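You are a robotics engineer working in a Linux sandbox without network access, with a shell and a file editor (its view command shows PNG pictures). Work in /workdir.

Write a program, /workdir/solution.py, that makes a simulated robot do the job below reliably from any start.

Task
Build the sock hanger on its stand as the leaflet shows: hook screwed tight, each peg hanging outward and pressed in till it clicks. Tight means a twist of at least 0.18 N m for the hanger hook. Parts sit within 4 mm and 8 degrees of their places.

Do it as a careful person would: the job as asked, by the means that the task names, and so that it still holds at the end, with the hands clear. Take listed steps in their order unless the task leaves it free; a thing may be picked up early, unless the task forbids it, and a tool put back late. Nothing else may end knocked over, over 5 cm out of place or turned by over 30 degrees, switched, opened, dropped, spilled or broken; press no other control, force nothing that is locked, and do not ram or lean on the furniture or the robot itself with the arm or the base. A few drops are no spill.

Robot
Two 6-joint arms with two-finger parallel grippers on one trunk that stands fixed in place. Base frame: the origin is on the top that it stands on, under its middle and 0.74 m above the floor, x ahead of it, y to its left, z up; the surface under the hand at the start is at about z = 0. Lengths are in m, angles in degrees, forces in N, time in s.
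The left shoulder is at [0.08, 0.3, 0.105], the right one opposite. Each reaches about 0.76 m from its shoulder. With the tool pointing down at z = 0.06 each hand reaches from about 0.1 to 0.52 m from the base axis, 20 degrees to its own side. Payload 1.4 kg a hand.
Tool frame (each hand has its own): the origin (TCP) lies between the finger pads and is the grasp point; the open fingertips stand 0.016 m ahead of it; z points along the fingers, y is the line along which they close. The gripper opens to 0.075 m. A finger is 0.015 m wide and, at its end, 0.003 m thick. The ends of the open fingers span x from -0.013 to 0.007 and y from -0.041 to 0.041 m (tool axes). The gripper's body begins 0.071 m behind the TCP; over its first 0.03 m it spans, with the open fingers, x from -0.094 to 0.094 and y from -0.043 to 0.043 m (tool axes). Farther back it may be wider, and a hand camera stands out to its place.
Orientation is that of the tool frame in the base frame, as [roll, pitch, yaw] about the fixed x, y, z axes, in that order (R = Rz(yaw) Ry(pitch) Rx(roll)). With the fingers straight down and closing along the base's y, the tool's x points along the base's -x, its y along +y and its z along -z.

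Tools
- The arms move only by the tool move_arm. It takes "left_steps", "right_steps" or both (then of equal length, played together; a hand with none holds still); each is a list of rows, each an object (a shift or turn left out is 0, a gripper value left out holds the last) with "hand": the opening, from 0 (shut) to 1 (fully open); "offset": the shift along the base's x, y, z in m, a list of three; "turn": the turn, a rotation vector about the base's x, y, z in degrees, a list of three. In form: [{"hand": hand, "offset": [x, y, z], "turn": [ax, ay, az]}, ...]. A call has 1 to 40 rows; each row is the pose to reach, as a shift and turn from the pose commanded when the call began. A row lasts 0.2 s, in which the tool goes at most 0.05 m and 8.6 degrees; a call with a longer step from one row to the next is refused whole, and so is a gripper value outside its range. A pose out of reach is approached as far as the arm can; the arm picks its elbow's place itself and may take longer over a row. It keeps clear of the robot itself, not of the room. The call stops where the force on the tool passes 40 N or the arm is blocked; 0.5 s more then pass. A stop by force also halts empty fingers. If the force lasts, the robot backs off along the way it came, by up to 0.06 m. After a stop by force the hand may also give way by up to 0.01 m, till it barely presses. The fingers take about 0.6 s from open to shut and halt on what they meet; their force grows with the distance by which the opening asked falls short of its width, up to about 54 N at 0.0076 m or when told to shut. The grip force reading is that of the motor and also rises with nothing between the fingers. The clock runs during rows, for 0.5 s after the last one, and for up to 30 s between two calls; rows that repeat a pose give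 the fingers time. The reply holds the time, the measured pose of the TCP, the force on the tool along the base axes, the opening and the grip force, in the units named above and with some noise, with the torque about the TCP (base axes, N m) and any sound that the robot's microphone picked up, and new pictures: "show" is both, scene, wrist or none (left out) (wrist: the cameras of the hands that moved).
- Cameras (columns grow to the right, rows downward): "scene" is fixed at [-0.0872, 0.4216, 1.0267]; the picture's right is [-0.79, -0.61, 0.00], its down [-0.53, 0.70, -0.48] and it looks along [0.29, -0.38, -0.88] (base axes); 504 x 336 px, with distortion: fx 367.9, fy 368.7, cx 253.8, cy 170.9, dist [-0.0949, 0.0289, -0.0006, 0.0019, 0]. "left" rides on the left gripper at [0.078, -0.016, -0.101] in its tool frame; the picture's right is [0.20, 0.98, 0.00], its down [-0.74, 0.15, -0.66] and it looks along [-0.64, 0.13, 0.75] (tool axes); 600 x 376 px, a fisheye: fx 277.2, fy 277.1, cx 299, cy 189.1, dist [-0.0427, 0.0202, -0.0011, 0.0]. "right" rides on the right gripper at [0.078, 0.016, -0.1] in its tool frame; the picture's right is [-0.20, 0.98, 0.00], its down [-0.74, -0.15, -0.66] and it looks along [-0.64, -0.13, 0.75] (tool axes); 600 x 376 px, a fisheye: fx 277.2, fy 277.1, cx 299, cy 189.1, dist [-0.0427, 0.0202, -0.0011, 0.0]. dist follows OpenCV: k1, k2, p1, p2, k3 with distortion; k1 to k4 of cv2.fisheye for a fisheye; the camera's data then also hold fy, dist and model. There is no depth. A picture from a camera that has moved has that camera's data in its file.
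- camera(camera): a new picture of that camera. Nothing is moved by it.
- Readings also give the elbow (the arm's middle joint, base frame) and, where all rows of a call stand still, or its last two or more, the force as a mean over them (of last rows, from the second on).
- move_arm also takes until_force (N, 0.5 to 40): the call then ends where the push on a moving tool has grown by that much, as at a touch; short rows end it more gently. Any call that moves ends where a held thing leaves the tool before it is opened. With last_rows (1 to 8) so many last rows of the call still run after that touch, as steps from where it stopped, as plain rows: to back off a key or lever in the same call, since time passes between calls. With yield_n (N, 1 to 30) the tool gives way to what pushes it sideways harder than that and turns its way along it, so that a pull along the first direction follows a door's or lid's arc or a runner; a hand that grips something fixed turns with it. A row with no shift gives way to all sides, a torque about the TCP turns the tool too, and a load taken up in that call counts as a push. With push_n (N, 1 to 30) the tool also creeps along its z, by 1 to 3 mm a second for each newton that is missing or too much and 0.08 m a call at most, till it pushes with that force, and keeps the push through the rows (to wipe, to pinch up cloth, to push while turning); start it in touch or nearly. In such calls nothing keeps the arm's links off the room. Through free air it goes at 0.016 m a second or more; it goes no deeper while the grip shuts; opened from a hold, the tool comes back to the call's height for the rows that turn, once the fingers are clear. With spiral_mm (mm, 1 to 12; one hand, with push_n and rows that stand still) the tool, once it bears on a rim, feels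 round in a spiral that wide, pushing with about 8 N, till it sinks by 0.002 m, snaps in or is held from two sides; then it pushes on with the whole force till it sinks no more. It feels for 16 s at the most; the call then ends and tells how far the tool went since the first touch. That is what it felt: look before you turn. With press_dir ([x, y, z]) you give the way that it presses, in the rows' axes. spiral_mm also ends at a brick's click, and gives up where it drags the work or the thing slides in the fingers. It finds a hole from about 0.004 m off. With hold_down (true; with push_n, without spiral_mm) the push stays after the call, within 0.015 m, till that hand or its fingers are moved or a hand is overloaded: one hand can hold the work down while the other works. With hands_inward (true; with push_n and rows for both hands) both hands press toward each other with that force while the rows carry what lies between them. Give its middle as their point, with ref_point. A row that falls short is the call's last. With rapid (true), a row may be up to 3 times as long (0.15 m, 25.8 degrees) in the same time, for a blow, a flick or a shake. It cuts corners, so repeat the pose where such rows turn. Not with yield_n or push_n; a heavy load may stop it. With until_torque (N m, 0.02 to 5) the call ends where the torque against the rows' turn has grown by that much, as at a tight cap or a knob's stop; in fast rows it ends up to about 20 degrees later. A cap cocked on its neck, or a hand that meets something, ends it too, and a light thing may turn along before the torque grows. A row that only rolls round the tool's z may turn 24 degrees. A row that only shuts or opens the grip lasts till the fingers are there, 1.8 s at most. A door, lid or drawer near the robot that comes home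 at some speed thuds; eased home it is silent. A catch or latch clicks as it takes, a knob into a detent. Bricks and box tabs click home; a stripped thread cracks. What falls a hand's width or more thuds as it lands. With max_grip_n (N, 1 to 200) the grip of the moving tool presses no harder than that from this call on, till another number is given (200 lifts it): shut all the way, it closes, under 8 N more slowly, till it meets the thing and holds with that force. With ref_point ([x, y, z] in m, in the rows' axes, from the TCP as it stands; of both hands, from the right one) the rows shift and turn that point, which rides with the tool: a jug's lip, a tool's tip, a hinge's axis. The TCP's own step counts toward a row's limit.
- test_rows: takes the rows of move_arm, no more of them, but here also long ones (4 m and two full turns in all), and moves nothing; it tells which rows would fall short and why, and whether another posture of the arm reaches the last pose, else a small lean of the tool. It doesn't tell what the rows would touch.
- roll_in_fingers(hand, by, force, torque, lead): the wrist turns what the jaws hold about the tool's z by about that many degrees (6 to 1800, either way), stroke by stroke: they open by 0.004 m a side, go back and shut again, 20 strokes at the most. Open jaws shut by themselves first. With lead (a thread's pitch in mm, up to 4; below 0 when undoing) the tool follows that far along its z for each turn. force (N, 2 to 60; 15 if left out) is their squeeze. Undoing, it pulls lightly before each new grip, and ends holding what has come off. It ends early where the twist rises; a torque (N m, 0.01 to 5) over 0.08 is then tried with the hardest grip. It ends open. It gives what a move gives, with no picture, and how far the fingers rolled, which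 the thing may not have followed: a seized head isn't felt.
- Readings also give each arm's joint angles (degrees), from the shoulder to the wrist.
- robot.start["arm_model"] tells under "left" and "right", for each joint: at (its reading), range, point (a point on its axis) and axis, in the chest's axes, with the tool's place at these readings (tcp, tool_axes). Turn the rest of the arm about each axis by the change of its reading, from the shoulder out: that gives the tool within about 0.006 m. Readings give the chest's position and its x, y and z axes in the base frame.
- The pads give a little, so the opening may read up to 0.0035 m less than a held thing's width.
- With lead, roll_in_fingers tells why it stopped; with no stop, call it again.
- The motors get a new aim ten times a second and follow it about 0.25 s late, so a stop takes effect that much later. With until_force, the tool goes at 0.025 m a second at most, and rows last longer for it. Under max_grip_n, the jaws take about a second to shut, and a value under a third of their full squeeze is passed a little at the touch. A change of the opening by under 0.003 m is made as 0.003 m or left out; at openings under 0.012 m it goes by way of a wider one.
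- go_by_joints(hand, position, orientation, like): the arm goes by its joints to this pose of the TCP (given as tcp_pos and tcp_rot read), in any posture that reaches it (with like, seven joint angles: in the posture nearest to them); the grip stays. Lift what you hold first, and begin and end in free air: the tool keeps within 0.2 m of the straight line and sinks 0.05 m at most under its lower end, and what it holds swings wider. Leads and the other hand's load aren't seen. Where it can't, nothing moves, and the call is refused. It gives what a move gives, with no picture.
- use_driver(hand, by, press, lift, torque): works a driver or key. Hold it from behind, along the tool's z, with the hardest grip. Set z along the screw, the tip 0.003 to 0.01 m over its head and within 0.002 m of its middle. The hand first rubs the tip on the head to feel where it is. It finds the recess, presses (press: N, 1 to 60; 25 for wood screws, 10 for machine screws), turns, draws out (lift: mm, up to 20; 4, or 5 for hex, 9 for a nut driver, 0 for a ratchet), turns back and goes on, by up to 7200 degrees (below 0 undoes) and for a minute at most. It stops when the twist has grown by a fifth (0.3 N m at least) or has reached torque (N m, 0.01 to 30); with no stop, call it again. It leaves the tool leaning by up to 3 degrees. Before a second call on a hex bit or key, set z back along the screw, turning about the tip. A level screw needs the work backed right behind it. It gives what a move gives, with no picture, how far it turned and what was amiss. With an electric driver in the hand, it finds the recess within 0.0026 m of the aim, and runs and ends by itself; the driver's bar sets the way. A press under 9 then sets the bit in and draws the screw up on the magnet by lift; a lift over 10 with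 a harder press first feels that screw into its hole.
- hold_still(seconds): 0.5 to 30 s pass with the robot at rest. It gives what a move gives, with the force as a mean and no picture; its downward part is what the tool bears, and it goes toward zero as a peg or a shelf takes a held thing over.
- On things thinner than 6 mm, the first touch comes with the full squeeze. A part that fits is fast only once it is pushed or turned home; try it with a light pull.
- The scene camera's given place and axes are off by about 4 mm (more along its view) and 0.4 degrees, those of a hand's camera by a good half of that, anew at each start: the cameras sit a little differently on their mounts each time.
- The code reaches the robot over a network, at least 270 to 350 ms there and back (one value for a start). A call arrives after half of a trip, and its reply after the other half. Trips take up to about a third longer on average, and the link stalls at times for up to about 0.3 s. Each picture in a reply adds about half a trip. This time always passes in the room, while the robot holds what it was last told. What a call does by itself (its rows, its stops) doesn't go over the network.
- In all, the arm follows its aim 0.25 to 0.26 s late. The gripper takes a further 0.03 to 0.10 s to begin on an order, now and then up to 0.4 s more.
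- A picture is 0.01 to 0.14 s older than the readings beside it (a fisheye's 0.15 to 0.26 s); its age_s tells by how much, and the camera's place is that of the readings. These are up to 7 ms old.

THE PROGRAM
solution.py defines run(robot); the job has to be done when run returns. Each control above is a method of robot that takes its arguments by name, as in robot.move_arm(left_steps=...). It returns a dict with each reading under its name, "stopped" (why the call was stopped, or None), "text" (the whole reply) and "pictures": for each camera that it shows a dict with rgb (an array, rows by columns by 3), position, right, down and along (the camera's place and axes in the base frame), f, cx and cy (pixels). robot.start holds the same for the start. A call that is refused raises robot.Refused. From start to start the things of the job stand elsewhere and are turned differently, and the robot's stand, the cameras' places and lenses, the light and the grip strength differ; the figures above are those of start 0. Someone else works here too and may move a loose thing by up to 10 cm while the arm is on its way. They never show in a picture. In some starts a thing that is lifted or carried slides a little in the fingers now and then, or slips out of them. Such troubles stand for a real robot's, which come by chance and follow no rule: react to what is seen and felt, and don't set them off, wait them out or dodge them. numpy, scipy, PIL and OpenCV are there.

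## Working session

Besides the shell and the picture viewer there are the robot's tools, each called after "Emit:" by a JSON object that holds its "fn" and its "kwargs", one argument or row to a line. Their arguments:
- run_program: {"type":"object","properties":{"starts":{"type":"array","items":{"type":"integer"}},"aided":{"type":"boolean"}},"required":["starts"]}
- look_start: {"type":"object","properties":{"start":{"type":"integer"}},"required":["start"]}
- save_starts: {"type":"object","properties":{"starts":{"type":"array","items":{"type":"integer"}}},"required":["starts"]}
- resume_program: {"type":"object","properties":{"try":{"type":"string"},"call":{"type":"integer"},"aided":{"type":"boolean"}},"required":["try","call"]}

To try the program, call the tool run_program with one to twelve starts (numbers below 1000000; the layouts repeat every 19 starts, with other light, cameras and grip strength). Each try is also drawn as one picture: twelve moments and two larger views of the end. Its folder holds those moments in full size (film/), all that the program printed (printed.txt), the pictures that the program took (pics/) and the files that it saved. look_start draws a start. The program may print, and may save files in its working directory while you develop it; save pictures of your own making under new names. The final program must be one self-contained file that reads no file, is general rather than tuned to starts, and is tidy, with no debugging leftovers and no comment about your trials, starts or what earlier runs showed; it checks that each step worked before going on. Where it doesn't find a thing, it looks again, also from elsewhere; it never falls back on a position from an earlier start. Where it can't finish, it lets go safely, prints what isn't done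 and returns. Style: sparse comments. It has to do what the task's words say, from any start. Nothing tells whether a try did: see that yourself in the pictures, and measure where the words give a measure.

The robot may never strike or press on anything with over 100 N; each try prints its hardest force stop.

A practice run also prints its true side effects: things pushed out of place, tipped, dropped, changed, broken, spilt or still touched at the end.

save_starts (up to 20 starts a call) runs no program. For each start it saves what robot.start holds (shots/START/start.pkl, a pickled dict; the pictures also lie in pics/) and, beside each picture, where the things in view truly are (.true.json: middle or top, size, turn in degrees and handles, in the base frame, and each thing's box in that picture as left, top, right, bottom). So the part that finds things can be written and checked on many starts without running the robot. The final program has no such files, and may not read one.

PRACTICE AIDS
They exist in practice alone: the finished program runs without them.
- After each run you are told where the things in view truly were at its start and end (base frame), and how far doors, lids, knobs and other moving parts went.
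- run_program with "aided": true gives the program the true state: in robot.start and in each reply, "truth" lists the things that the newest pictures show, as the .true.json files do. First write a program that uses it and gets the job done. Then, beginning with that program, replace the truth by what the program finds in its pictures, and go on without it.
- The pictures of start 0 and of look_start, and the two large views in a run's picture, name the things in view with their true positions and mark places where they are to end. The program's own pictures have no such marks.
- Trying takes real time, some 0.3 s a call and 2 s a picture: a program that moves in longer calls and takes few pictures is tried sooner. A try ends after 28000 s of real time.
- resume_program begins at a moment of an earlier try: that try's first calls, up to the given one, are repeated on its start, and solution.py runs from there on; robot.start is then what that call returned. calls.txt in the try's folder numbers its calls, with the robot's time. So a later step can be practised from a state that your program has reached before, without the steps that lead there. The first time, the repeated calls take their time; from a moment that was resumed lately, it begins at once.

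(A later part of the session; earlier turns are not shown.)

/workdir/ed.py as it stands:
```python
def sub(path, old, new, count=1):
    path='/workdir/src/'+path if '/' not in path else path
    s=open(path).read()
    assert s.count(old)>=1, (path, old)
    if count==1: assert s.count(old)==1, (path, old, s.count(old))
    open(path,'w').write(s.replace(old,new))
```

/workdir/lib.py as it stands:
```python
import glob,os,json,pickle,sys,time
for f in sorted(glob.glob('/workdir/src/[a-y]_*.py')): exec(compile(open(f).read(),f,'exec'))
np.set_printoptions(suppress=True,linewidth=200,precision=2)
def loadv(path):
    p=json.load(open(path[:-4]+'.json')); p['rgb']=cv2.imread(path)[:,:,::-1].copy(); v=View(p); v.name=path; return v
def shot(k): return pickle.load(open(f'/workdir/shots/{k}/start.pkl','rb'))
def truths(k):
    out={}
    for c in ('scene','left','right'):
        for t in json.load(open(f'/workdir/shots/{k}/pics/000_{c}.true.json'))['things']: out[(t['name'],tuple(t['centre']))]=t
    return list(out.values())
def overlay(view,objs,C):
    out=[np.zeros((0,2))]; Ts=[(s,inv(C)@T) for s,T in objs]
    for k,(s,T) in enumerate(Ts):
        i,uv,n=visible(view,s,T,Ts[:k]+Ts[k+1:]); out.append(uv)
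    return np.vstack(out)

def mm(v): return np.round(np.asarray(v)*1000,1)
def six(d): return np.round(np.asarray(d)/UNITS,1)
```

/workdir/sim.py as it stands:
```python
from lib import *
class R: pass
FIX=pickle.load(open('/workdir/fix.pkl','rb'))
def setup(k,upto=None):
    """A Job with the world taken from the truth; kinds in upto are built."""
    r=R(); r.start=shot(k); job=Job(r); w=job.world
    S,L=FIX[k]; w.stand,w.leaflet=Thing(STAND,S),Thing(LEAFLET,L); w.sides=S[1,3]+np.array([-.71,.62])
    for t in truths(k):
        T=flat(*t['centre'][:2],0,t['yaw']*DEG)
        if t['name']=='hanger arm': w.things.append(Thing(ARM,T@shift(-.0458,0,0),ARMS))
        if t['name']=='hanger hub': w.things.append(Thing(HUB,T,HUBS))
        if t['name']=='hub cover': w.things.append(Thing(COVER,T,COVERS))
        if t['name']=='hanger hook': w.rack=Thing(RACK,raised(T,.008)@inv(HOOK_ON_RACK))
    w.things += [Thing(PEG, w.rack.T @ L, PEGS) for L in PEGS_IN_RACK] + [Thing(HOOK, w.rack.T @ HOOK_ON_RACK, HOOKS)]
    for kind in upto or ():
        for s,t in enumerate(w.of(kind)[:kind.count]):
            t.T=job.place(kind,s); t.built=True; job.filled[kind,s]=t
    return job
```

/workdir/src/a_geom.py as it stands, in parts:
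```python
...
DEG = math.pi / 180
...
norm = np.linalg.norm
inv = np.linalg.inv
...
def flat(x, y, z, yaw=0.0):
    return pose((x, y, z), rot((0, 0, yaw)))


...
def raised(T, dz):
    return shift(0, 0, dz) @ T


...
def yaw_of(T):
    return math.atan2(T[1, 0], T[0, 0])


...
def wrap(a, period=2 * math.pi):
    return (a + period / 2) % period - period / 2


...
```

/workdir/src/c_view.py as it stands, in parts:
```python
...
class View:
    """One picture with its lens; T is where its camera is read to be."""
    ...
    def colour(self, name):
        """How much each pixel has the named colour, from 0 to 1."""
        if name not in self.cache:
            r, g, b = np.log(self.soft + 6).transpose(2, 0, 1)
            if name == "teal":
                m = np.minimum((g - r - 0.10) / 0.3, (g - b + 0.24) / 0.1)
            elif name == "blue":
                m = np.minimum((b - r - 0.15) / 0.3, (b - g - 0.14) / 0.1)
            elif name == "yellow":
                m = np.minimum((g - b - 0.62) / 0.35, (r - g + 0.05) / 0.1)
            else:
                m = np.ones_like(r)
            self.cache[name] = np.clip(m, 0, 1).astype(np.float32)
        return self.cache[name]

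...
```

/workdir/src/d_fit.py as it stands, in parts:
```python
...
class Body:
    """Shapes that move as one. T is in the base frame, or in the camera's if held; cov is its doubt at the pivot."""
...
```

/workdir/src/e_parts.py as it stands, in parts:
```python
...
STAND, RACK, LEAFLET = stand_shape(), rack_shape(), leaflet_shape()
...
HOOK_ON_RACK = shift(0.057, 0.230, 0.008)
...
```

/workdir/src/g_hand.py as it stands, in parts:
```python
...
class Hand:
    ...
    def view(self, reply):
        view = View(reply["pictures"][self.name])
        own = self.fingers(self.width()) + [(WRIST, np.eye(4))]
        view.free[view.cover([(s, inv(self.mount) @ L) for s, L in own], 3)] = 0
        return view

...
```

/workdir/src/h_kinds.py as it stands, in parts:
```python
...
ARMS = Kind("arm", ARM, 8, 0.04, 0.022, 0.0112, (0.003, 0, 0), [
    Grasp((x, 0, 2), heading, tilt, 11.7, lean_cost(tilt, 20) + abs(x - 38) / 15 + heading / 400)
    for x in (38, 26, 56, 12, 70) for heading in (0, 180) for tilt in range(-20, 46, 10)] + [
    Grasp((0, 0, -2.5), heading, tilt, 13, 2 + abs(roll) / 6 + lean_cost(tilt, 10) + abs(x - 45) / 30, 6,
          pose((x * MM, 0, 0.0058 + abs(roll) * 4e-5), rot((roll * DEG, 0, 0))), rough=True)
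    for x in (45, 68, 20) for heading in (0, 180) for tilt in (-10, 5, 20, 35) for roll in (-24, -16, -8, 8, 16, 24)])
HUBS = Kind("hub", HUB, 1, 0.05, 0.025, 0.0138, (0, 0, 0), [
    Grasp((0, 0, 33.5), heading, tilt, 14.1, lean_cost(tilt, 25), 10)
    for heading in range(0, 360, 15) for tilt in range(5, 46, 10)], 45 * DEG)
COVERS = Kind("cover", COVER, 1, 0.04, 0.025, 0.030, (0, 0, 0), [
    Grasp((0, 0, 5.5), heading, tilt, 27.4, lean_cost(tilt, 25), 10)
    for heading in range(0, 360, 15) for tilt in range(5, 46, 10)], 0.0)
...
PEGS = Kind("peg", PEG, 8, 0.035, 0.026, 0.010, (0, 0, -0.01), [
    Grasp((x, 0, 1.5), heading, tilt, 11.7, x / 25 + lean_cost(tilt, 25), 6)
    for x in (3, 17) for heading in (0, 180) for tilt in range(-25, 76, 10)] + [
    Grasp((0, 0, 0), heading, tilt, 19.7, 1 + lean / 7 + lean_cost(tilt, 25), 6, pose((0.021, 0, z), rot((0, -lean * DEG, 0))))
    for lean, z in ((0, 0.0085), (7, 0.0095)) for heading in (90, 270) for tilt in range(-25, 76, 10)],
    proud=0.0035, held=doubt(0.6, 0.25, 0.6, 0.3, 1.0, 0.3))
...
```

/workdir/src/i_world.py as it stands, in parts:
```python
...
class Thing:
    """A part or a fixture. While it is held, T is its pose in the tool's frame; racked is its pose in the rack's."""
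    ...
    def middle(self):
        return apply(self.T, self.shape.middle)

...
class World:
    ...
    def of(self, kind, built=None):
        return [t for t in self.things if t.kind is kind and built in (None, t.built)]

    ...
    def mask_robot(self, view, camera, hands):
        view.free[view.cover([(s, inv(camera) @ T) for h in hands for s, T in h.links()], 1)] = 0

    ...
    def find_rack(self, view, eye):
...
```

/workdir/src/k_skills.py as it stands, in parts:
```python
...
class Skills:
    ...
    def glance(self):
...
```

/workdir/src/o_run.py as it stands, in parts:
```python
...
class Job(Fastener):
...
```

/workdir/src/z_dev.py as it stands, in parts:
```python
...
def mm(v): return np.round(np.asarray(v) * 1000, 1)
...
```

View /workdir/v/scene.png

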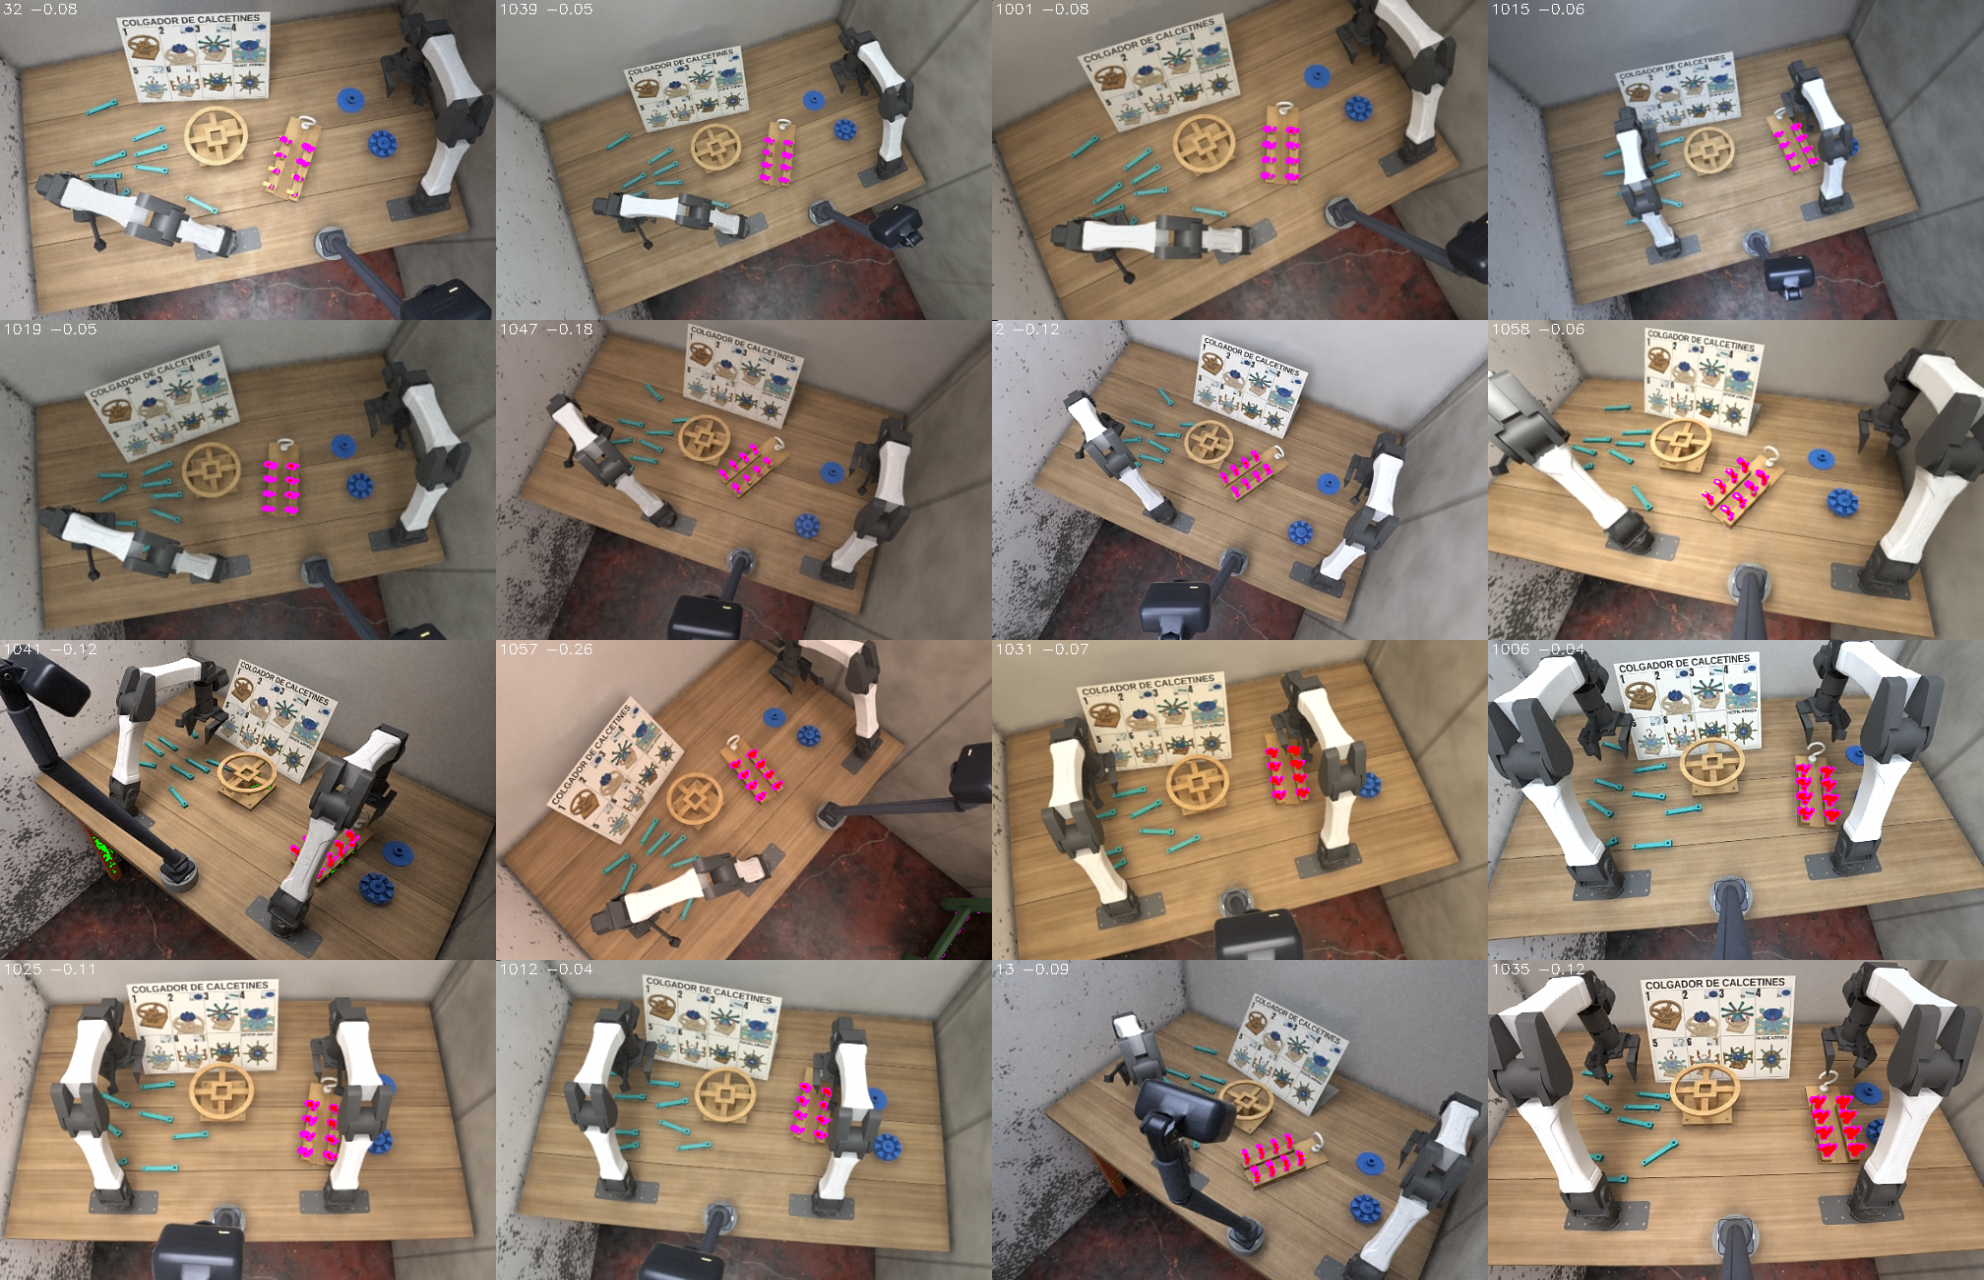

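View /workdir/v/right.png

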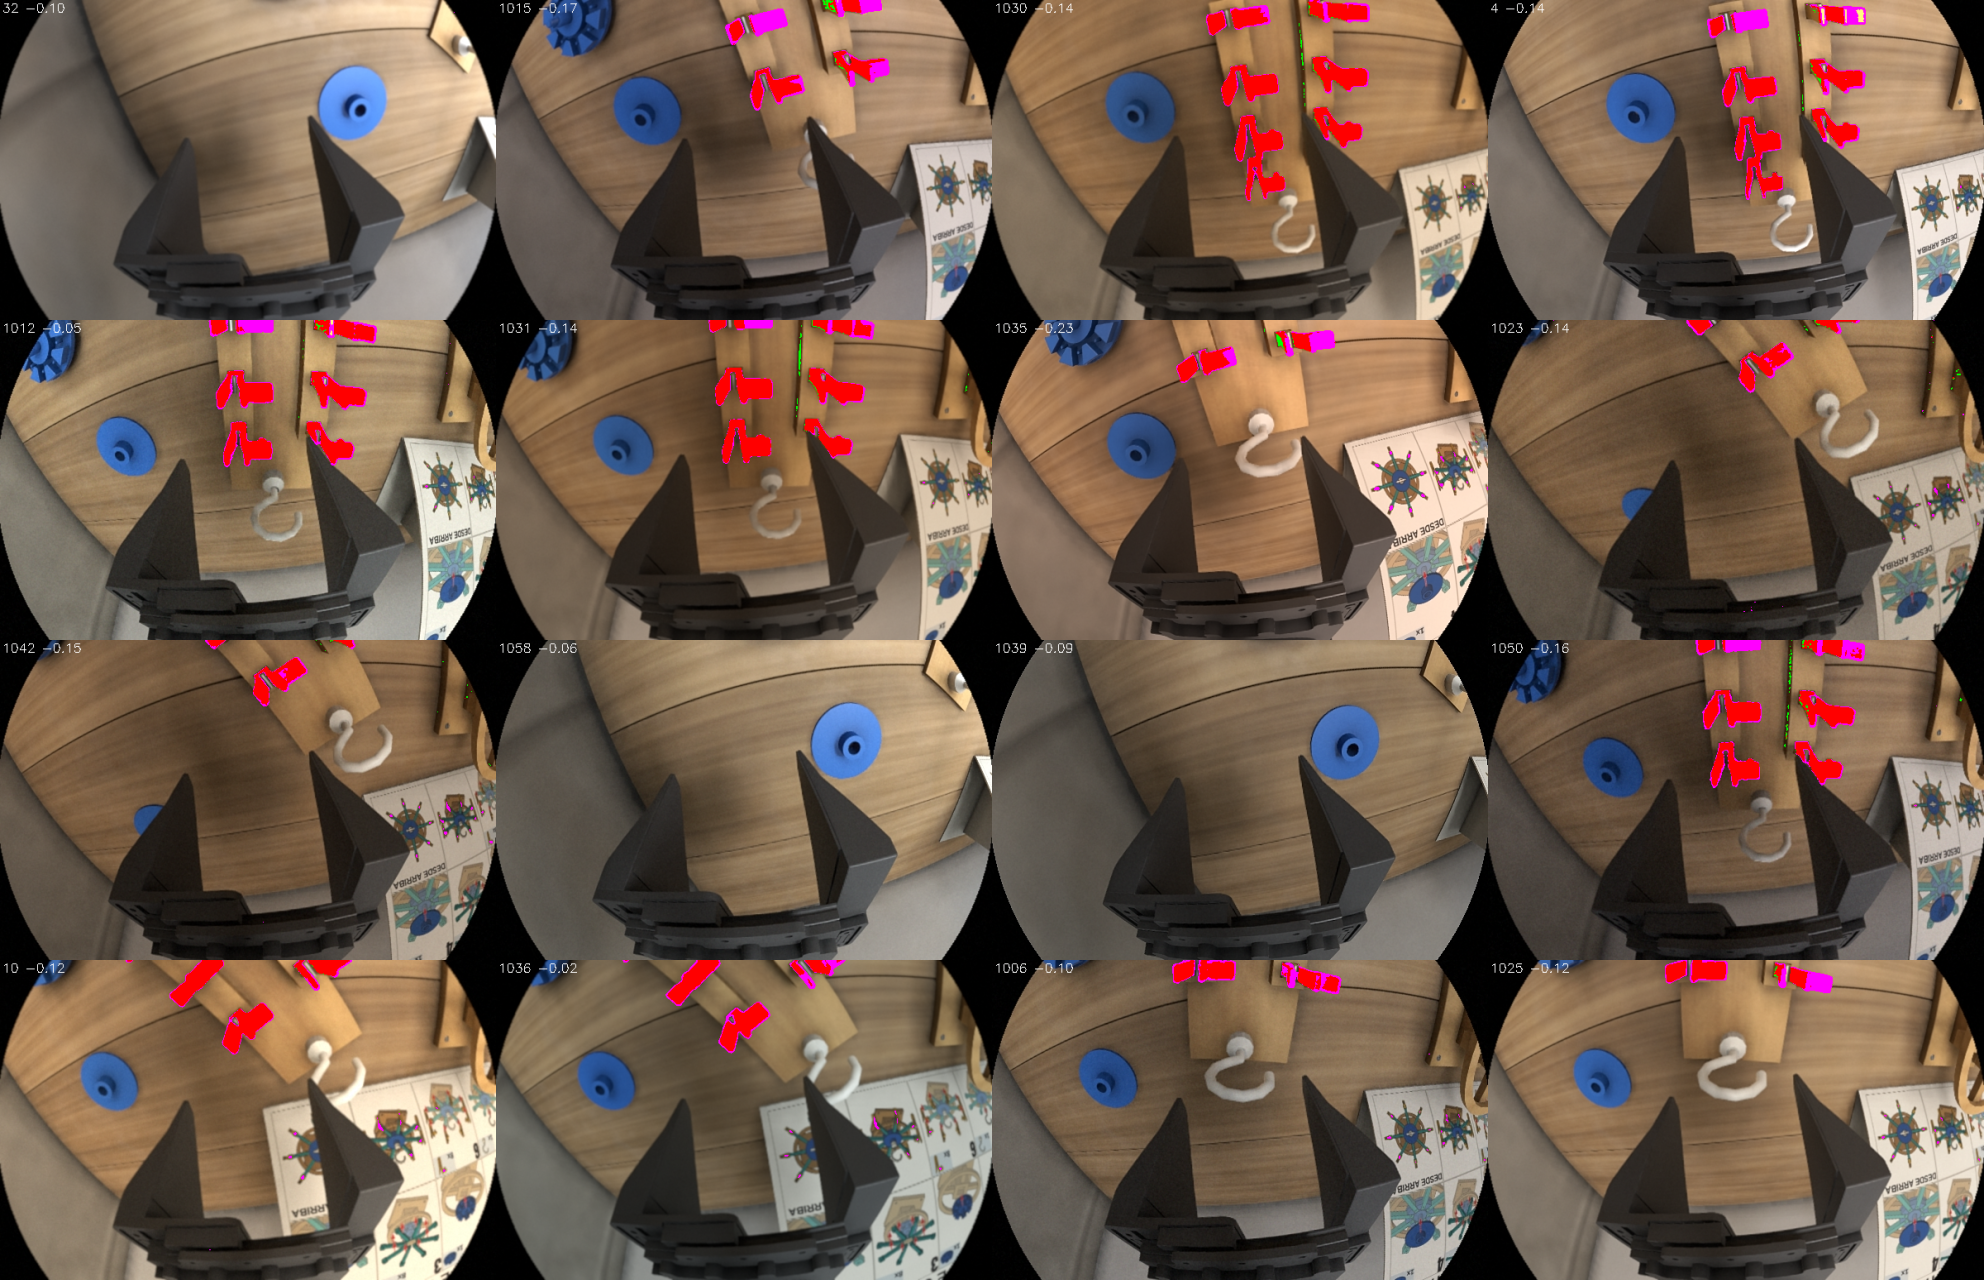

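```bash
cd /workdir; cat > _e.py <<'E'
from ed import sub
sub('c_view.py','''                m = np.minimum((g - b - 0.62) / 0.35, (r - g + 0.05) / 0.1)
''','''                hue = g - b - 1.9 * (r - g)
                wood = hue[(r - g > 0.1) & (g - b > 0.15) & (g - b < 0.6) & (self.free > 0)]
                hue -= np.median(wood) if len(wood) > 2000 else -0.1
                m = np.minimum.reduce([(hue - 0.08) / 0.2, (g - b - 0.35) / 0.15, (r - g + 0.02) / 0.1])
''')
E
python3 _e.py; cat > t40.py <<'E'
from sim import *
def one(k):
    st=shot(k)
    class Rb:
        start=st
        def camera(s,camera): return st
    job=Job(Rb()); w=job.world; t0=time.time(); job.glance(); tr=truths(k%19)
    S,L=FIX[k%19]; hk=[t for t in tr if t['name']=='hanger hook'][0]; Tr=raised(flat(*hk['centre'][:2],0,hk['yaw']*DEG),.008)@inv(HOOK_ON_RACK)
    def e(t,T): return 'NONE' if t is None else '%.0f/%.0f'%(norm((t.T-T)[:2,3])*1000,wrap(yaw_of(t.T)-yaw_of(T))/DEG)
    out='%d stand %s leaf %s rack %s sides %s'%(k,e(w.stand,S),e(w.leaflet,L),e(w.rack,Tr),mm(w.sides-S[1,3]))
    for kind,name in ((HUBS,'hanger hub'),(COVERS,'hub cover'),(ARMS,'hanger arm'),(PEGS,'sock peg')):
        out+=' '+kind.name
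        for t in w.of(kind):
            if t.racked is not None: continue
            m=min([x for x in tr if x['name']==name],key=lambda x:norm(t.middle()[:2]-x['centre'][:2])); d=norm(t.middle()[:2]-m['centre'][:2])
            out+=' %s%.2f'%('BAD' if d>.025 else 'FLIP' if kind is ARMS and abs(wrap(yaw_of(t.T)-m['yaw']*DEG))>.3 else '',t.sure)
    return out+' %.0fs'%(time.time()-t0)
if __name__=='__main__':
    import multiprocessing as mp
    ks=list(map(int,sys.argv[1:])) or sorted(int(os.path.basename(d)) for d in glob.glob('shots/*'))
    cv2.setNumThreads(1)
    with mp.Pool(2) as p:
        for o in p.imap(one,ks): print(o,flush=True)
E
OMP_NUM_THREADS=1 timeout 570 python3 t40.py
```

```text
0 stand 0/0 leaf 1/0 rack 4/0 sides [-710.3  614.7] hub cover 0.92 arm 0.70 0.79 0.68 0.63 0.55 FLIP0.37 FLIP0.34 FLIP0.27 peg 5s
1 stand 0/0 leaf 0/0 rack 10/0 sides [-709.7  625.3] hub cover arm 0.74 FLIP0.59 FLIP0.51 0.57 FLIP0.56 0.51 0.42 0.36 peg 5s
2 stand 0/0 leaf 0/-0 rack 9/0 sides [-713.4  616.6] hub 0.88 cover 0.93 arm 0.78 0.77 0.86 0.74 BAD0.55 0.85 FLIP0.34 peg 5s
3 stand 0/-0 leaf 0/-0 rack 2/-0 sides [-708.2  616.8] hub cover arm 0.78 0.77 0.78 FLIP0.58 0.47 FLIP0.39 FLIP0.33 peg 4s
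4 stand 0/0 leaf 1/-0 rack 11/1 sides [-711.1  608.9] hub 0.62 cover arm 0.68 0.67 0.74 0.37 peg 4s
5 stand 0/0 leaf 0/0 rack 12/-0 sides [-710.6  614.4] hub 0.79 cover 0.22 arm 0.80 0.80 0.74 0.71 0.51 FLIP0.39 peg 5s
6 stand 0/-0 leaf 1/-0 rack 4/-1 sides [-710.4  614.6] hub cover arm 0.81 FLIP0.70 FLIP0.62 0.54 0.52 FLIP0.33 peg 4s
7 stand 0/0 leaf 0/0 rack 18/-1 sides [-717.2  622.8] hub 0.18 cover arm 0.66 FLIP0.58 FLIP0.43 0.43 FLIP0.43 0.32 peg 4s
8 stand 0/-0 leaf 0/-0 rack 2/0 sides [-707.1  472.9] hub cover 0.71 arm 0.83 0.83 0.77 0.52 FLIP0.50 BAD0.18 peg 4s
9 stand 0/0 leaf 0/-0 rack 5/0 sides [-709.5  620.5] hub cover arm 0.72 0.63 0.71 FLIP0.58 0.38 0.25 peg 4s
10 stand 0/0 leaf 1/-0 rack 11/-0 sides [-713.9  621.1] hub cover 0.53 arm 0.83 0.86 0.72 0.66 FLIP0.67 peg 4s
11 stand 0/0 leaf 0/-0 rack 4/1 sides [-709.5  620.5] hub cover 0.84 arm 0.89 0.90 0.90 FLIP0.51 peg 4s
12 stand 0/-0 leaf 9/0 rack 8/1 sides [-710.1  619.9] hub 0.78 cover 0.89 arm FLIP0.54 FLIP0.38 peg 3s
13 stand 0/0 leaf 0/-0 rack 8/-0 sides [-707.9  617.1] hub 0.80 cover 0.92 arm 0.72 0.75 0.71 0.68 peg 5s
14 stand 0/-0 leaf 1/-0 rack 2/1 sides [-711.9  618.1] hub 0.84 cover 0.91 arm 0.76 0.76 0.68 0.70 0.65 0.81 0.59 0.74 peg 5s
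15 stand 0/0 leaf 0/-0 rack 8/0 sides [-715.2  624.8] hub cover 0.82 arm 0.83 0.87 0.73 0.71 peg 4s
16 stand 0/0 leaf 1/-0 rack 185/180 sides [-704.9  620.1] hub cover 0.21 arm 0.84 0.81 0.82 0.62 peg 4s
17 stand 0/-0 leaf 10/0 rack 2/0 sides [-716.1  618.9] hub 0.19 cover arm 0.70 0.69 FLIP0.67 0.65 FLIP0.67 0.51 FLIP0.58 0.35 peg 5s
18 stand 0/-0 leaf 1/-0 rack 4/0 sides [-706.1  618.9] hub BAD0.17 cover arm 0.79 0.82 0.79 0.81 0.74 0.61 0.55 peg 5s
32 stand 18/0 leaf 16/-0 rack 10/-0 sides [-687.9  632.1] hub cover 0.92 arm 0.82 0.80 0.83 0.77 0.79 0.76 0.54 peg 5s
1000 stand 9/-0 leaf 12/1 rack 5/0 sides [-715.1  609.9] hub cover 0.91 arm FLIP0.70 FLIP0.59 0.32 FLIP0.25 peg 5s
1001 stand 6/-0 leaf 9/-0 rack 7/-0 sides [-702.9  622.1] hub cover 0.91 arm 0.78 0.77 0.73 0.71 0.74 0.73 0.57 peg 6s
1002 stand 9/0 leaf 13/0 rack 6/0 sides [-716.9  603.1] hub cover arm 0.69 0.72 0.64 FLIP0.58 FLIP0.59 peg 4s
1003 stand 17/0 leaf 13/-0 rack 8/1 sides [-725.2  594.8] hub 0.82 cover 0.93 arm 0.81 0.85 0.72 0.70 FLIP0.64 FLIP0.31 peg 5s
1004 stand 7/1 leaf 18/0 rack 8/-0 sides [-699.9  620.1] hub 0.57 cover arm 0.85 0.89 0.76 0.81 0.56 peg 4s
1005 stand 4/-0 leaf 3/-0 rack 7/-0 sides [-701.1  618.9] hub 0.18 cover arm 0.78 0.75 0.74 FLIP0.67 FLIP0.60 0.61 0.49 0.34 peg 5s
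1006 stand 5/0 leaf 20/0 rack 9/-0 sides [-691.1  598.9] hub cover 0.31 arm 0.84 0.84 0.86 0.84 0.82 0.78 0.45 peg 5s
1007 stand 10/-1 leaf 14/-1 rack 7/0 sides [-715.3  609.7] hub cover 0.89 arm 0.84 FLIP0.77 0.80 0.75 0.63 FLIP0.38 FLIP0.28 FLIP0.23 peg 5s
1008 stand 17/-0 leaf 15/1 rack 16/0 sides [-734.7  600.3] hub cover arm 0.67 FLIP0.72 0.60 0.55 0.37 0.27 0.29 peg 4s
1009 stand 10/0 leaf 5/0 rack 11/0 sides [-708.4  621.6] hub 0.86 cover 0.92 arm 0.80 0.72 0.80 0.74 0.71 0.80 FLIP0.36 0.32 peg 6s
1010 stand 12/0 leaf 9/2 rack 8/1 sides [-703.2  626.8] hub 0.84 cover 0.91 arm 0.72 0.72 0.71 0.72 0.63 0.63 0.46 FLIP0.32 peg 5s
1011 stand 11/-0 leaf 9/-0 rack 3/0 sides [-701.1  633.9] hub 0.84 cover arm 0.73 0.75 0.79 0.42 FLIP0.37 peg 5s
1012 stand 15/-0 leaf 18/-0 rack 5/-0 sides [-715.6  604.4] hub 0.81 cover 0.46 arm 0.78 0.74 FLIP0.72 0.81 0.64 FLIP0.49 0.41 peg 5s
1013 stand 6/1 leaf 15/1 rack 6/0 sides [-695.4  614.6] hub cover arm 0.70 FLIP0.60 FLIP0.55 0.43 0.38 FLIP0.32 peg 4s
1014 stand 22/-0 leaf 34/1 rack 6/-0 sides [-717.2  602.8] hub cover 0.21 arm 0.70 0.70 0.69 0.72 0.64 FLIP0.42 0.29 peg 5s
1015 stand 11/-0 leaf 12/-0 rack 9/-0 sides [-712.1  607.9] hub 0.21 cover arm 0.78 FLIP0.72 FLIP0.64 0.57 FLIP0.45 0.42 peg 4s
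1016 stand 6/-0 leaf 12/-0 rack 4/1 sides [-709.5  620.5] hub 0.65 cover 0.93 arm 0.88 0.90 0.90 0.54 0.46 0.51 0.27 peg 5s
1017 stand 6/1 leaf 14/1 rack 11/-0 sides [-703.9  621.1] hub 0.52 cover 0.67 arm 0.78 0.74 0.72 0.65 FLIP0.25 peg 4s
1018 stand 3/0 leaf 5/-1 rack 5/0 sides [-714.5  615.5] hub cover 0.78 arm 0.87 0.87 0.75 FLIP0.63 peg 4s
1019 stand 8/-0 leaf 10/0 rack 1/1 sides [-715.1  609.9] hub cover 0.92 arm 0.81 0.87 0.85 0.80 0.88 0.89 0.53 peg 5s
1020 stand 20/1 leaf 24/0 rack 11/0 sides [-692.9  632.1] hub 0.81 cover 0.91 arm 0.76 0.75 0.78 0.76 0.78 0.70 0.74 peg 5s
1021 stand 18/0 leaf 21/1 rack 17/0 sides [-696.9  633.1] hub 0.84 cover 0.93 arm 0.78 0.76 0.74 BAD0.64 BAD0.64 0.76 0.73 0.47 peg 5s
1022 stand 10/0 leaf 13/-1 rack 5/-0 sides [-715.2  609.8] hub cover 0.75 arm 0.77 0.72 0.78 0.68 peg 4s
1023 stand 5/1 leaf 12/1 rack 5/-0 sides [-709.9  615.1] hub cover 0.31 arm 0.80 0.84 0.76 0.61 peg 4s
1024 stand 23/-0 leaf 21/-0 rack 24/-0 sides [-741.1  593.9] hub cover BAD0.21 arm 0.75 0.73 BAD0.64 0.61 FLIP0.55 FLIP0.42 FLIP0.43 0.34 peg 5s
1025 stand 6/1 leaf 10/-0 rack 6/0 sides [-706.1  618.9] hub 0.35 cover arm 0.75 0.77 0.74 0.69 FLIP0.51 peg 4s
1026 stand 3/-0 leaf 5/-0 rack 3/-0 sides [-705.3  619.7] hub cover 0.93 arm 0.82 0.74 0.78 0.68 0.56 peg 4s
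1027 stand 13/0 leaf 16/2 rack 9/0 sides [-724.7  595.3] hub cover 0.65 arm 0.74 0.80 0.82 0.69 FLIP0.48 peg 4s
1028 stand 10/0 leaf 14/-0 rack 11/0 sides [-703.4  621.6] hub 0.83 cover 0.51 arm 0.72 0.71 0.71 0.79 0.66 0.71 FLIP0.30 0.45 peg 5s
1029 stand 11/0 leaf 13/0 rack 14/-0 sides [-708.2  621.8] hub cover arm 0.85 0.87 0.89 FLIP0.53 0.40 0.27 FLIP0.29 peg 5s
1030 stand 10/-0 leaf 12/-0 rack 6/1 sides [-706.1  623.9] hub cover BAD0.84 arm 0.62 0.62 0.60 FLIP0.29 peg 4s
1031 stand 10/-0 leaf 11/-0 rack 6/-0 sides [-705.6  619.4] hub cover BAD0.53 arm 0.67 0.70 0.62 FLIP0.61 FLIP0.38 peg 4s
1032 stand 5/0 leaf 7/1 rack 4/-0 sides [-710.4  619.6] hub cover arm 0.84 0.76 0.70 0.61 FLIP0.57 FLIP0.45 FLIP0.39 peg 4s
1033 stand 7/-1 leaf 12/-0 rack 7/-0 sides [-712.2  612.8] hub 0.82 cover 0.93 arm 0.68 0.66 0.72 0.66 FLIP0.59 0.67 FLIP0.43 FLIP0.34 peg 6s
1034 stand 7/-0 leaf 11/1 rack 5/0 sides [-707.1  602.9] hub cover 0.65 arm 0.83 0.82 0.89 0.53 FLIP0.53 0.24 peg 5s
1035 stand 4/0 leaf 4/-1 rack 2/0 sides [-704.5  620.5] hub cover 0.77 arm 0.81 0.86 0.78 0.79 0.77 FLIP0.33 peg 5s
1036 stand 16/0 leaf 22/1 rack 8/-0 sides [-703.9  621.1] hub cover 0.91 arm 0.91 0.89 0.89 0.82 FLIP0.63 peg 4s
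1037 stand 3/0 leaf 5/-0 rack 2/0 sides [-704.5  620.5] hub cover 0.53 arm 0.87 0.84 0.86 0.36 peg 4s
1038 stand 13/-1 leaf 5/0 rack 14/1 sides [-710.1  619.9] hub 0.83 cover 0.91 arm 0.76 0.78 0.79 0.69 0.76 0.76 FLIP0.53 peg 6s
1039 stand 19/0 leaf 18/-0 rack 11/0 sides [-687.9  632.1] hub cover 0.92 arm 0.78 0.78 0.75 0.72 0.69 peg 5s
1040 stand 10/0 leaf 11/0 rack 11/1 sides [-701.9  618.1] hub 0.84 cover 0.93 arm 0.87 0.73 0.79 0.71 0.79 0.59 0.84 0.55 peg 5s
1041 stand 10/0 leaf 5/-1 rack 2/1 sides [-720.2  609.8] hub 0.85 cover 0.92 arm 0.77 0.76 0.73 0.67 FLIP0.47 0.32 peg 5s
1042 stand 2/1 leaf 16/1 rack 3/0 sides [-714.9  615.1] hub cover 0.29 arm 0.79 0.76 0.80 0.78 0.71 0.79 FLIP0.50 0.23 peg 5s
1043 stand 9/-0 leaf 10/0 rack 11/0 sides [-726.1  603.9] hub cover arm 0.76 0.84 0.83 FLIP0.74 0.55 0.42 0.38 peg 5s
1044 stand 5/0 leaf 3/-1 rack 4/-0 sides [-711.1  608.9] hub 0.40 cover 0.43 arm 0.85 0.83 0.80 0.83 0.51 0.41 peg 5s
1045 stand 8/-0 leaf 7/0 rack 6/-0 sides [-715.3  609.7] hub 0.65 cover arm 0.76 0.74 0.76 0.63 FLIP0.60 FLIP0.53 peg 4s
1046 stand 12/0 leaf 19/2 rack 3/1 sides [-714.7  605.3] hub cover 0.76 arm 0.79 0.82 0.85 0.73 0.40 peg 4s
1047 stand 17/-0 leaf 16/-1 rack 10/-0 sides [-693.4  641.6] hub cover 0.92 arm 0.65 0.66 0.62 0.67 0.76 FLIP0.53 BAD0.32 peg 5s
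1048 stand 6/0 leaf 5/1 rack 3/-0 sides [-703.2  621.8] hub cover arm 0.82 0.77 0.79 0.81 0.75 0.74 0.70 FLIP0.46 peg 5s
1049 stand 11/0 leaf 11/0 rack 4/1 sides [-696.1  618.9] hub 0.84 cover 0.82 arm 0.76 0.80 0.73 0.66 0.42 FLIP0.21 peg 5s
1050 stand 12/-1 leaf 9/-1 rack 12/-1 sides [-700.6  634.4] hub 0.82 cover arm 0.79 0.70 0.75 0.59 FLIP0.50 peg 4s
1051 stand 3/0 leaf 11/0 rack 8/-0 sides [-715.4  619.6] hub cover arm 0.78 0.76 0.82 FLIP0.49 peg 3s
1052 stand 22/0 leaf 28/0 rack 2/1 sides [-707.2  617.8] hub 0.85 cover 0.93 arm 0.75 0.69 0.72 0.66 0.70 FLIP0.40 FLIP0.52 FLIP0.32 peg 5s
1053 stand 16/-0 leaf 17/-1 rack 16/0 sides [-692.1  632.9] hub cover BAD0.61 arm 0.74 FLIP0.68 FLIP0.67 FLIP0.46 0.31 peg 4s
1054 stand 10/0 leaf 9/0 rack 7/0 sides [-709.5  615.5] hub cover BAD0.21 arm 0.66 FLIP0.57 0.57 FLIP0.58 FLIP0.49 FLIP0.32 0.35 peg 4s
1055 stand 18/-0 leaf 22/0 rack 11/-0 sides [-698.9  626.1] hub cover 0.71 arm 0.86 0.84 0.71 0.79 0.65 peg 4s
1056 stand 12/-0 leaf 16/0 rack 12/3 sides [-709.5  615.5] hub 0.85 cover 0.92 arm 0.76 0.84 0.80 0.72 0.81 0.71 FLIP0.46 peg 5s
1057 stand 12/-0 leaf 4/0 rack 12/1 sides [-715.1  619.9] hub cover 0.89 arm 0.61 0.58 0.59 0.64 0.61 0.43 0.25 peg 5s
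1058 stand 23/1 leaf 20/-0 rack 8/-0 sides [-702.9  647.1] hub 0.81 cover 0.93 arm 0.87 0.69 0.68 0.75 0.72 0.63 FLIP0.49 peg 5s
```

```bash
cd /workdir; cat > t41.py <<'E'
from sim import *
import sim
_ref=refine; SC=[]
def rf(view,eye,bodies,*a,**k):
    r=_ref(view,eye,bodies,*a,**k)
    if len(bodies[0].shapes)>5: SC.append((r,bodies[0].seen))
    return r
World.find_rack.__globals__['refine']=rf
def one(k):
    st=shot(k)
    class Rb:
        start=st
    job=Job(Rb()); w=job.world; view=View(st['pictures']['scene']); eye=Body([],view.T); w.mask_robot(view,view.T,job.hands)
    w.stand,w.leaflet=Thing(STAND,FIX[k%19][0]),Thing(LEAFLET,FIX[k%19][1]); tr=truths(k%19)
    hk=[t for t in tr if t['name']=='hanger hook'][0]; Tr=raised(flat(*hk['centre'][:2],0,hk['yaw']*DEG),.008)@inv(HOOK_ON_RACK); out='%d'%k
    for _ in range(3):
        w.rack=None; w.things=[]; SC.clear(); w.find_rack(view,eye); t=w.rack
        out+=' | '+('NONE' if t is None else ('%.0f/%.0f'%(norm((t.T-Tr)[:2,3])*1000,wrap(yaw_of(t.T)-yaw_of(Tr))/DEG))+(' WRONG' if norm((t.T-Tr)[:2,3])>.03 else ''))+' %.2f/%d'%(SC[-1] if SC else (0,0))
    return out
if __name__=='__main__':
    import multiprocessing as mp
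    ks=list(map(int,sys.argv[1:])) or sorted(int(os.path.basename(d)) for d in glob.glob('shots/*'))
    cv2.setNumThreads(1)
    with mp.Pool(2) as p:
        for o in p.imap(one,ks): print(o,flush=True)
E
OMP_NUM_THREADS=1 timeout 570 python3 t41.py
```

```text
0 | 4/0 0.61/3071 | 3/0 0.60/3071 | 3/0 0.60/3071
1 | 11/0 0.63/2908 | 11/-0 0.63/2906 | 11/-0 0.62/2908
2 | 9/0 0.67/2998 | 9/0 0.67/2990 | 9/1 0.67/2998
3 | 2/-0 0.59/2016 | 2/-0 0.59/2016 | 2/-0 0.59/2016
4 | 11/1 0.56/2389 | 11/1 0.57/2389 | 11/1 0.57/2389
5 | 12/-0 0.56/2857 | 12/-0 0.56/2855 | 12/-0 0.56/2858
6 | 4/-1 0.58/2630 | 4/-1 0.59/2626 | 4/-1 0.58/2629
7 | 18/-1 0.56/2327 | 18/-1 0.56/2327 | 18/-1 0.56/2324
8 | 2/0 0.59/3263 | 2/0 0.59/3263 | 2/0 0.59/3263
9 | 5/0 0.61/2811 | 5/0 0.60/2812 | 5/0 0.60/2812
10 | 11/-0 0.71/2855 | 11/-0 0.72/2850 | 11/-0 0.71/2858
11 | 4/1 0.60/3169 | 4/1 0.60/3169 | 4/1 0.60/3170
12 | 8/1 0.58/3275 | 7/1 0.58/3272 | 8/1 0.58/3272
13 | 8/-0 0.65/3152 | 8/-0 0.65/3152 | 8/-0 0.65/3152
14 | 2/1 0.58/1962 | 2/1 0.58/1962 | 2/1 0.58/1961
15 | 8/0 0.56/3283 | 8/0 0.56/3289 | 8/0 0.56/3289
16 | 4/-1 0.70/3101 | 4/-1 0.70/3101 | 4/-1 0.70/3101
17 | 2/0 0.56/2293 | 2/0 0.56/2293 | 2/0 0.56/2292
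18 | 4/0 0.58/3254 | 4/0 0.58/3254 | 4/0 0.59/3254
32 | 10/-0 0.54/2605 | 10/-0 0.54/2602 | 10/-0 0.54/2602
1000 | 5/0 0.66/3190 | 5/0 0.65/3190 | 5/0 0.65/3189
1001 | 7/-0 0.58/2843 | 7/-0 0.58/2843 | 7/-0 0.58/2843
1002 | 6/-0 0.59/2165 | 6/0 0.59/2165 | 6/0 0.59/2163
1003 | 8/1 0.54/1067 | 9/1 0.54/1072 | 9/1 0.53/1068
1004 | 8/-0 0.61/2303 | 8/-0 0.61/2304 | 8/-0 0.61/2306
1005 | 7/-0 0.58/2362 | 7/-0 0.57/2362 | 7/-0 0.57/2361
1006 | 9/-0 0.55/3306 | 9/-0 0.55/3305 | 9/-0 0.55/3306
1007 | 7/0 0.57/3209 | 7/0 0.58/3209 | 7/0 0.58/3209
1008 | 16/0 0.55/2850 | 16/0 0.55/2837 | 16/0 0.55/2847
1009 | 11/0 0.64/2698 | 11/-0 0.65/2697 | 11/0 0.64/2697
1010 | 7/-1 0.60/1221 | 7/-2 0.60/1197 | 8/1 0.60/1229
1011 | 3/0 0.54/2591 | 3/0 0.54/2591 | 3/0 0.54/2592
1012 | 5/-0 0.49/2342 | 5/-0 0.49/2342 | 4/-1 0.49/2340
1013 | 6/0 0.59/2632 | 6/0 0.59/2632 | 6/0 0.59/2632
1014 | 6/-0 0.54/2670 | 6/-0 0.54/2669 | 6/-0 0.54/2667
1015 | 9/-0 0.55/2790 | 9/0 0.55/2789 | 9/-0 0.55/2791
1016 | 4/1 0.62/3124 | 4/1 0.62/3123 | 4/1 0.62/3123
1017 | 11/-0 0.69/1512 | 11/-0 0.69/1514 | 11/-0 0.69/1512
1018 | 5/0 0.60/3187 | 5/0 0.60/3187 | 5/0 0.60/3187
1019 | 1/1 0.58/2818 | 1/1 0.58/2819 | 1/1 0.58/2740
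1020 | 11/0 0.68/3125 | 11/0 0.68/3125 | 11/0 0.68/3125
1021 | 17/0 0.58/1677 | 17/0 0.57/1674 | 17/0 0.56/1689
1022 | 5/-0 0.56/3305 | 5/-0 0.56/3303 | 5/-0 0.56/3303
1023 | 5/-0 0.63/3110 | 5/-0 0.63/3110 | 5/-0 0.63/3110
1024 | 24/-0 0.58/1862 | 24/-0 0.58/1864 | 24/-0 0.59/1862
1025 | 6/0 0.51/2490 | 6/0 0.51/2491 | 6/0 0.51/2489
1026 | 3/0 0.67/3088 | 3/0 0.67/3086 | 3/-0 0.67/3088
1027 | 9/0 0.55/3247 | 9/0 0.55/3247 | 9/0 0.55/3247
1028 | 11/0 0.70/3105 | 11/0 0.70/3105 | 11/0 0.70/3105
1029 | 14/-0 0.61/2059 | 14/-0 0.61/2063 | 14/-0 0.61/2062
1030 | 6/0 0.58/2188 | 6/0 0.59/2190 | 6/0 0.58/2189
1031 | 6/-0 0.54/3050 | 6/-0 0.54/3052 | 5/-0 0.53/3051
1032 | 4/-0 0.54/2767 | 4/-0 0.54/2765 | 4/-0 0.54/2769
1033 | 7/-0 0.53/2016 | 7/-0 0.53/2016 | 7/-0 0.55/1892
1034 | 5/0 0.61/3294 | 5/0 0.62/3294 | 5/0 0.62/3294
1035 | 1/0 0.63/3187 | 2/0 0.63/3187 | 2/0 0.63/3186
1036 | 8/-0 0.72/3024 | 8/-0 0.72/3024 | 8/-0 0.73/3024
1037 | 2/0 0.65/3083 | 2/0 0.65/3083 | 2/0 0.65/3083
1038 | 14/1 0.63/2328 | 14/1 0.63/2329 | 14/1 0.63/2330
1039 | 11/0 0.54/3114 | 11/0 0.54/3115 | 10/0 0.54/3113
1040 | 11/1 0.61/1809 | 11/1 0.61/1818 | 11/1 0.61/1805
1041 | 2/1 0.63/1046 | 2/1 0.63/1044 | 2/1 0.63/1047
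1042 | 3/0 0.63/2788 | 3/0 0.62/2789 | 3/0 0.62/2789
1043 | 11/0 0.61/2498 | 11/0 0.61/2500 | 11/0 0.61/2498
1044 | 4/-0 0.61/1972 | 4/-0 0.61/1972 | 4/-0 0.61/1973
1045 | 6/-0 0.51/2166 | 7/-0 0.51/2166 | 7/0 0.51/2168
1046 | 3/1 0.64/3267 | 3/1 0.64/3268 | 3/1 0.64/3268
1047 | 10/0 0.59/2928 | 10/-0 0.59/2929 | 10/-0 0.59/2926
1048 | 3/-0 0.56/2884 | 3/-0 0.56/2885 | 3/-0 0.56/2884
1049 | 4/1 0.63/3070 | 4/1 0.63/3070 | 4/1 0.63/3070
1050 | 12/-1 0.44/3012 | 12/-1 0.44/3013 | 12/-1 0.44/3013
1051 | 8/-0 0.63/2324 | 8/-0 0.62/2324 | 8/-0 0.62/2323
1052 | 3/1 0.53/1897 | 3/1 0.53/1894 | 3/1 0.53/1897
1053 | 16/0 0.51/2979 | 16/0 0.51/2979 | 15/0 0.51/2979
1054 | 7/0 0.58/2921 | 7/0 0.59/2922 | 7/0 0.59/2920
1055 | 11/-0 0.72/3004 | 11/-0 0.72/3004 | 11/-0 0.72/3006
1056 | 9/2 0.65/759 | 10/2 0.65/761 | 11/3 0.64/770
1057 | 12/1 0.61/3054 | 12/1 0.61/3053 | 12/1 0.61/3053
1058 | 8/-0 0.55/3253 | 8/-0 0.55/3253 | 8/-0 0.55/3253
```

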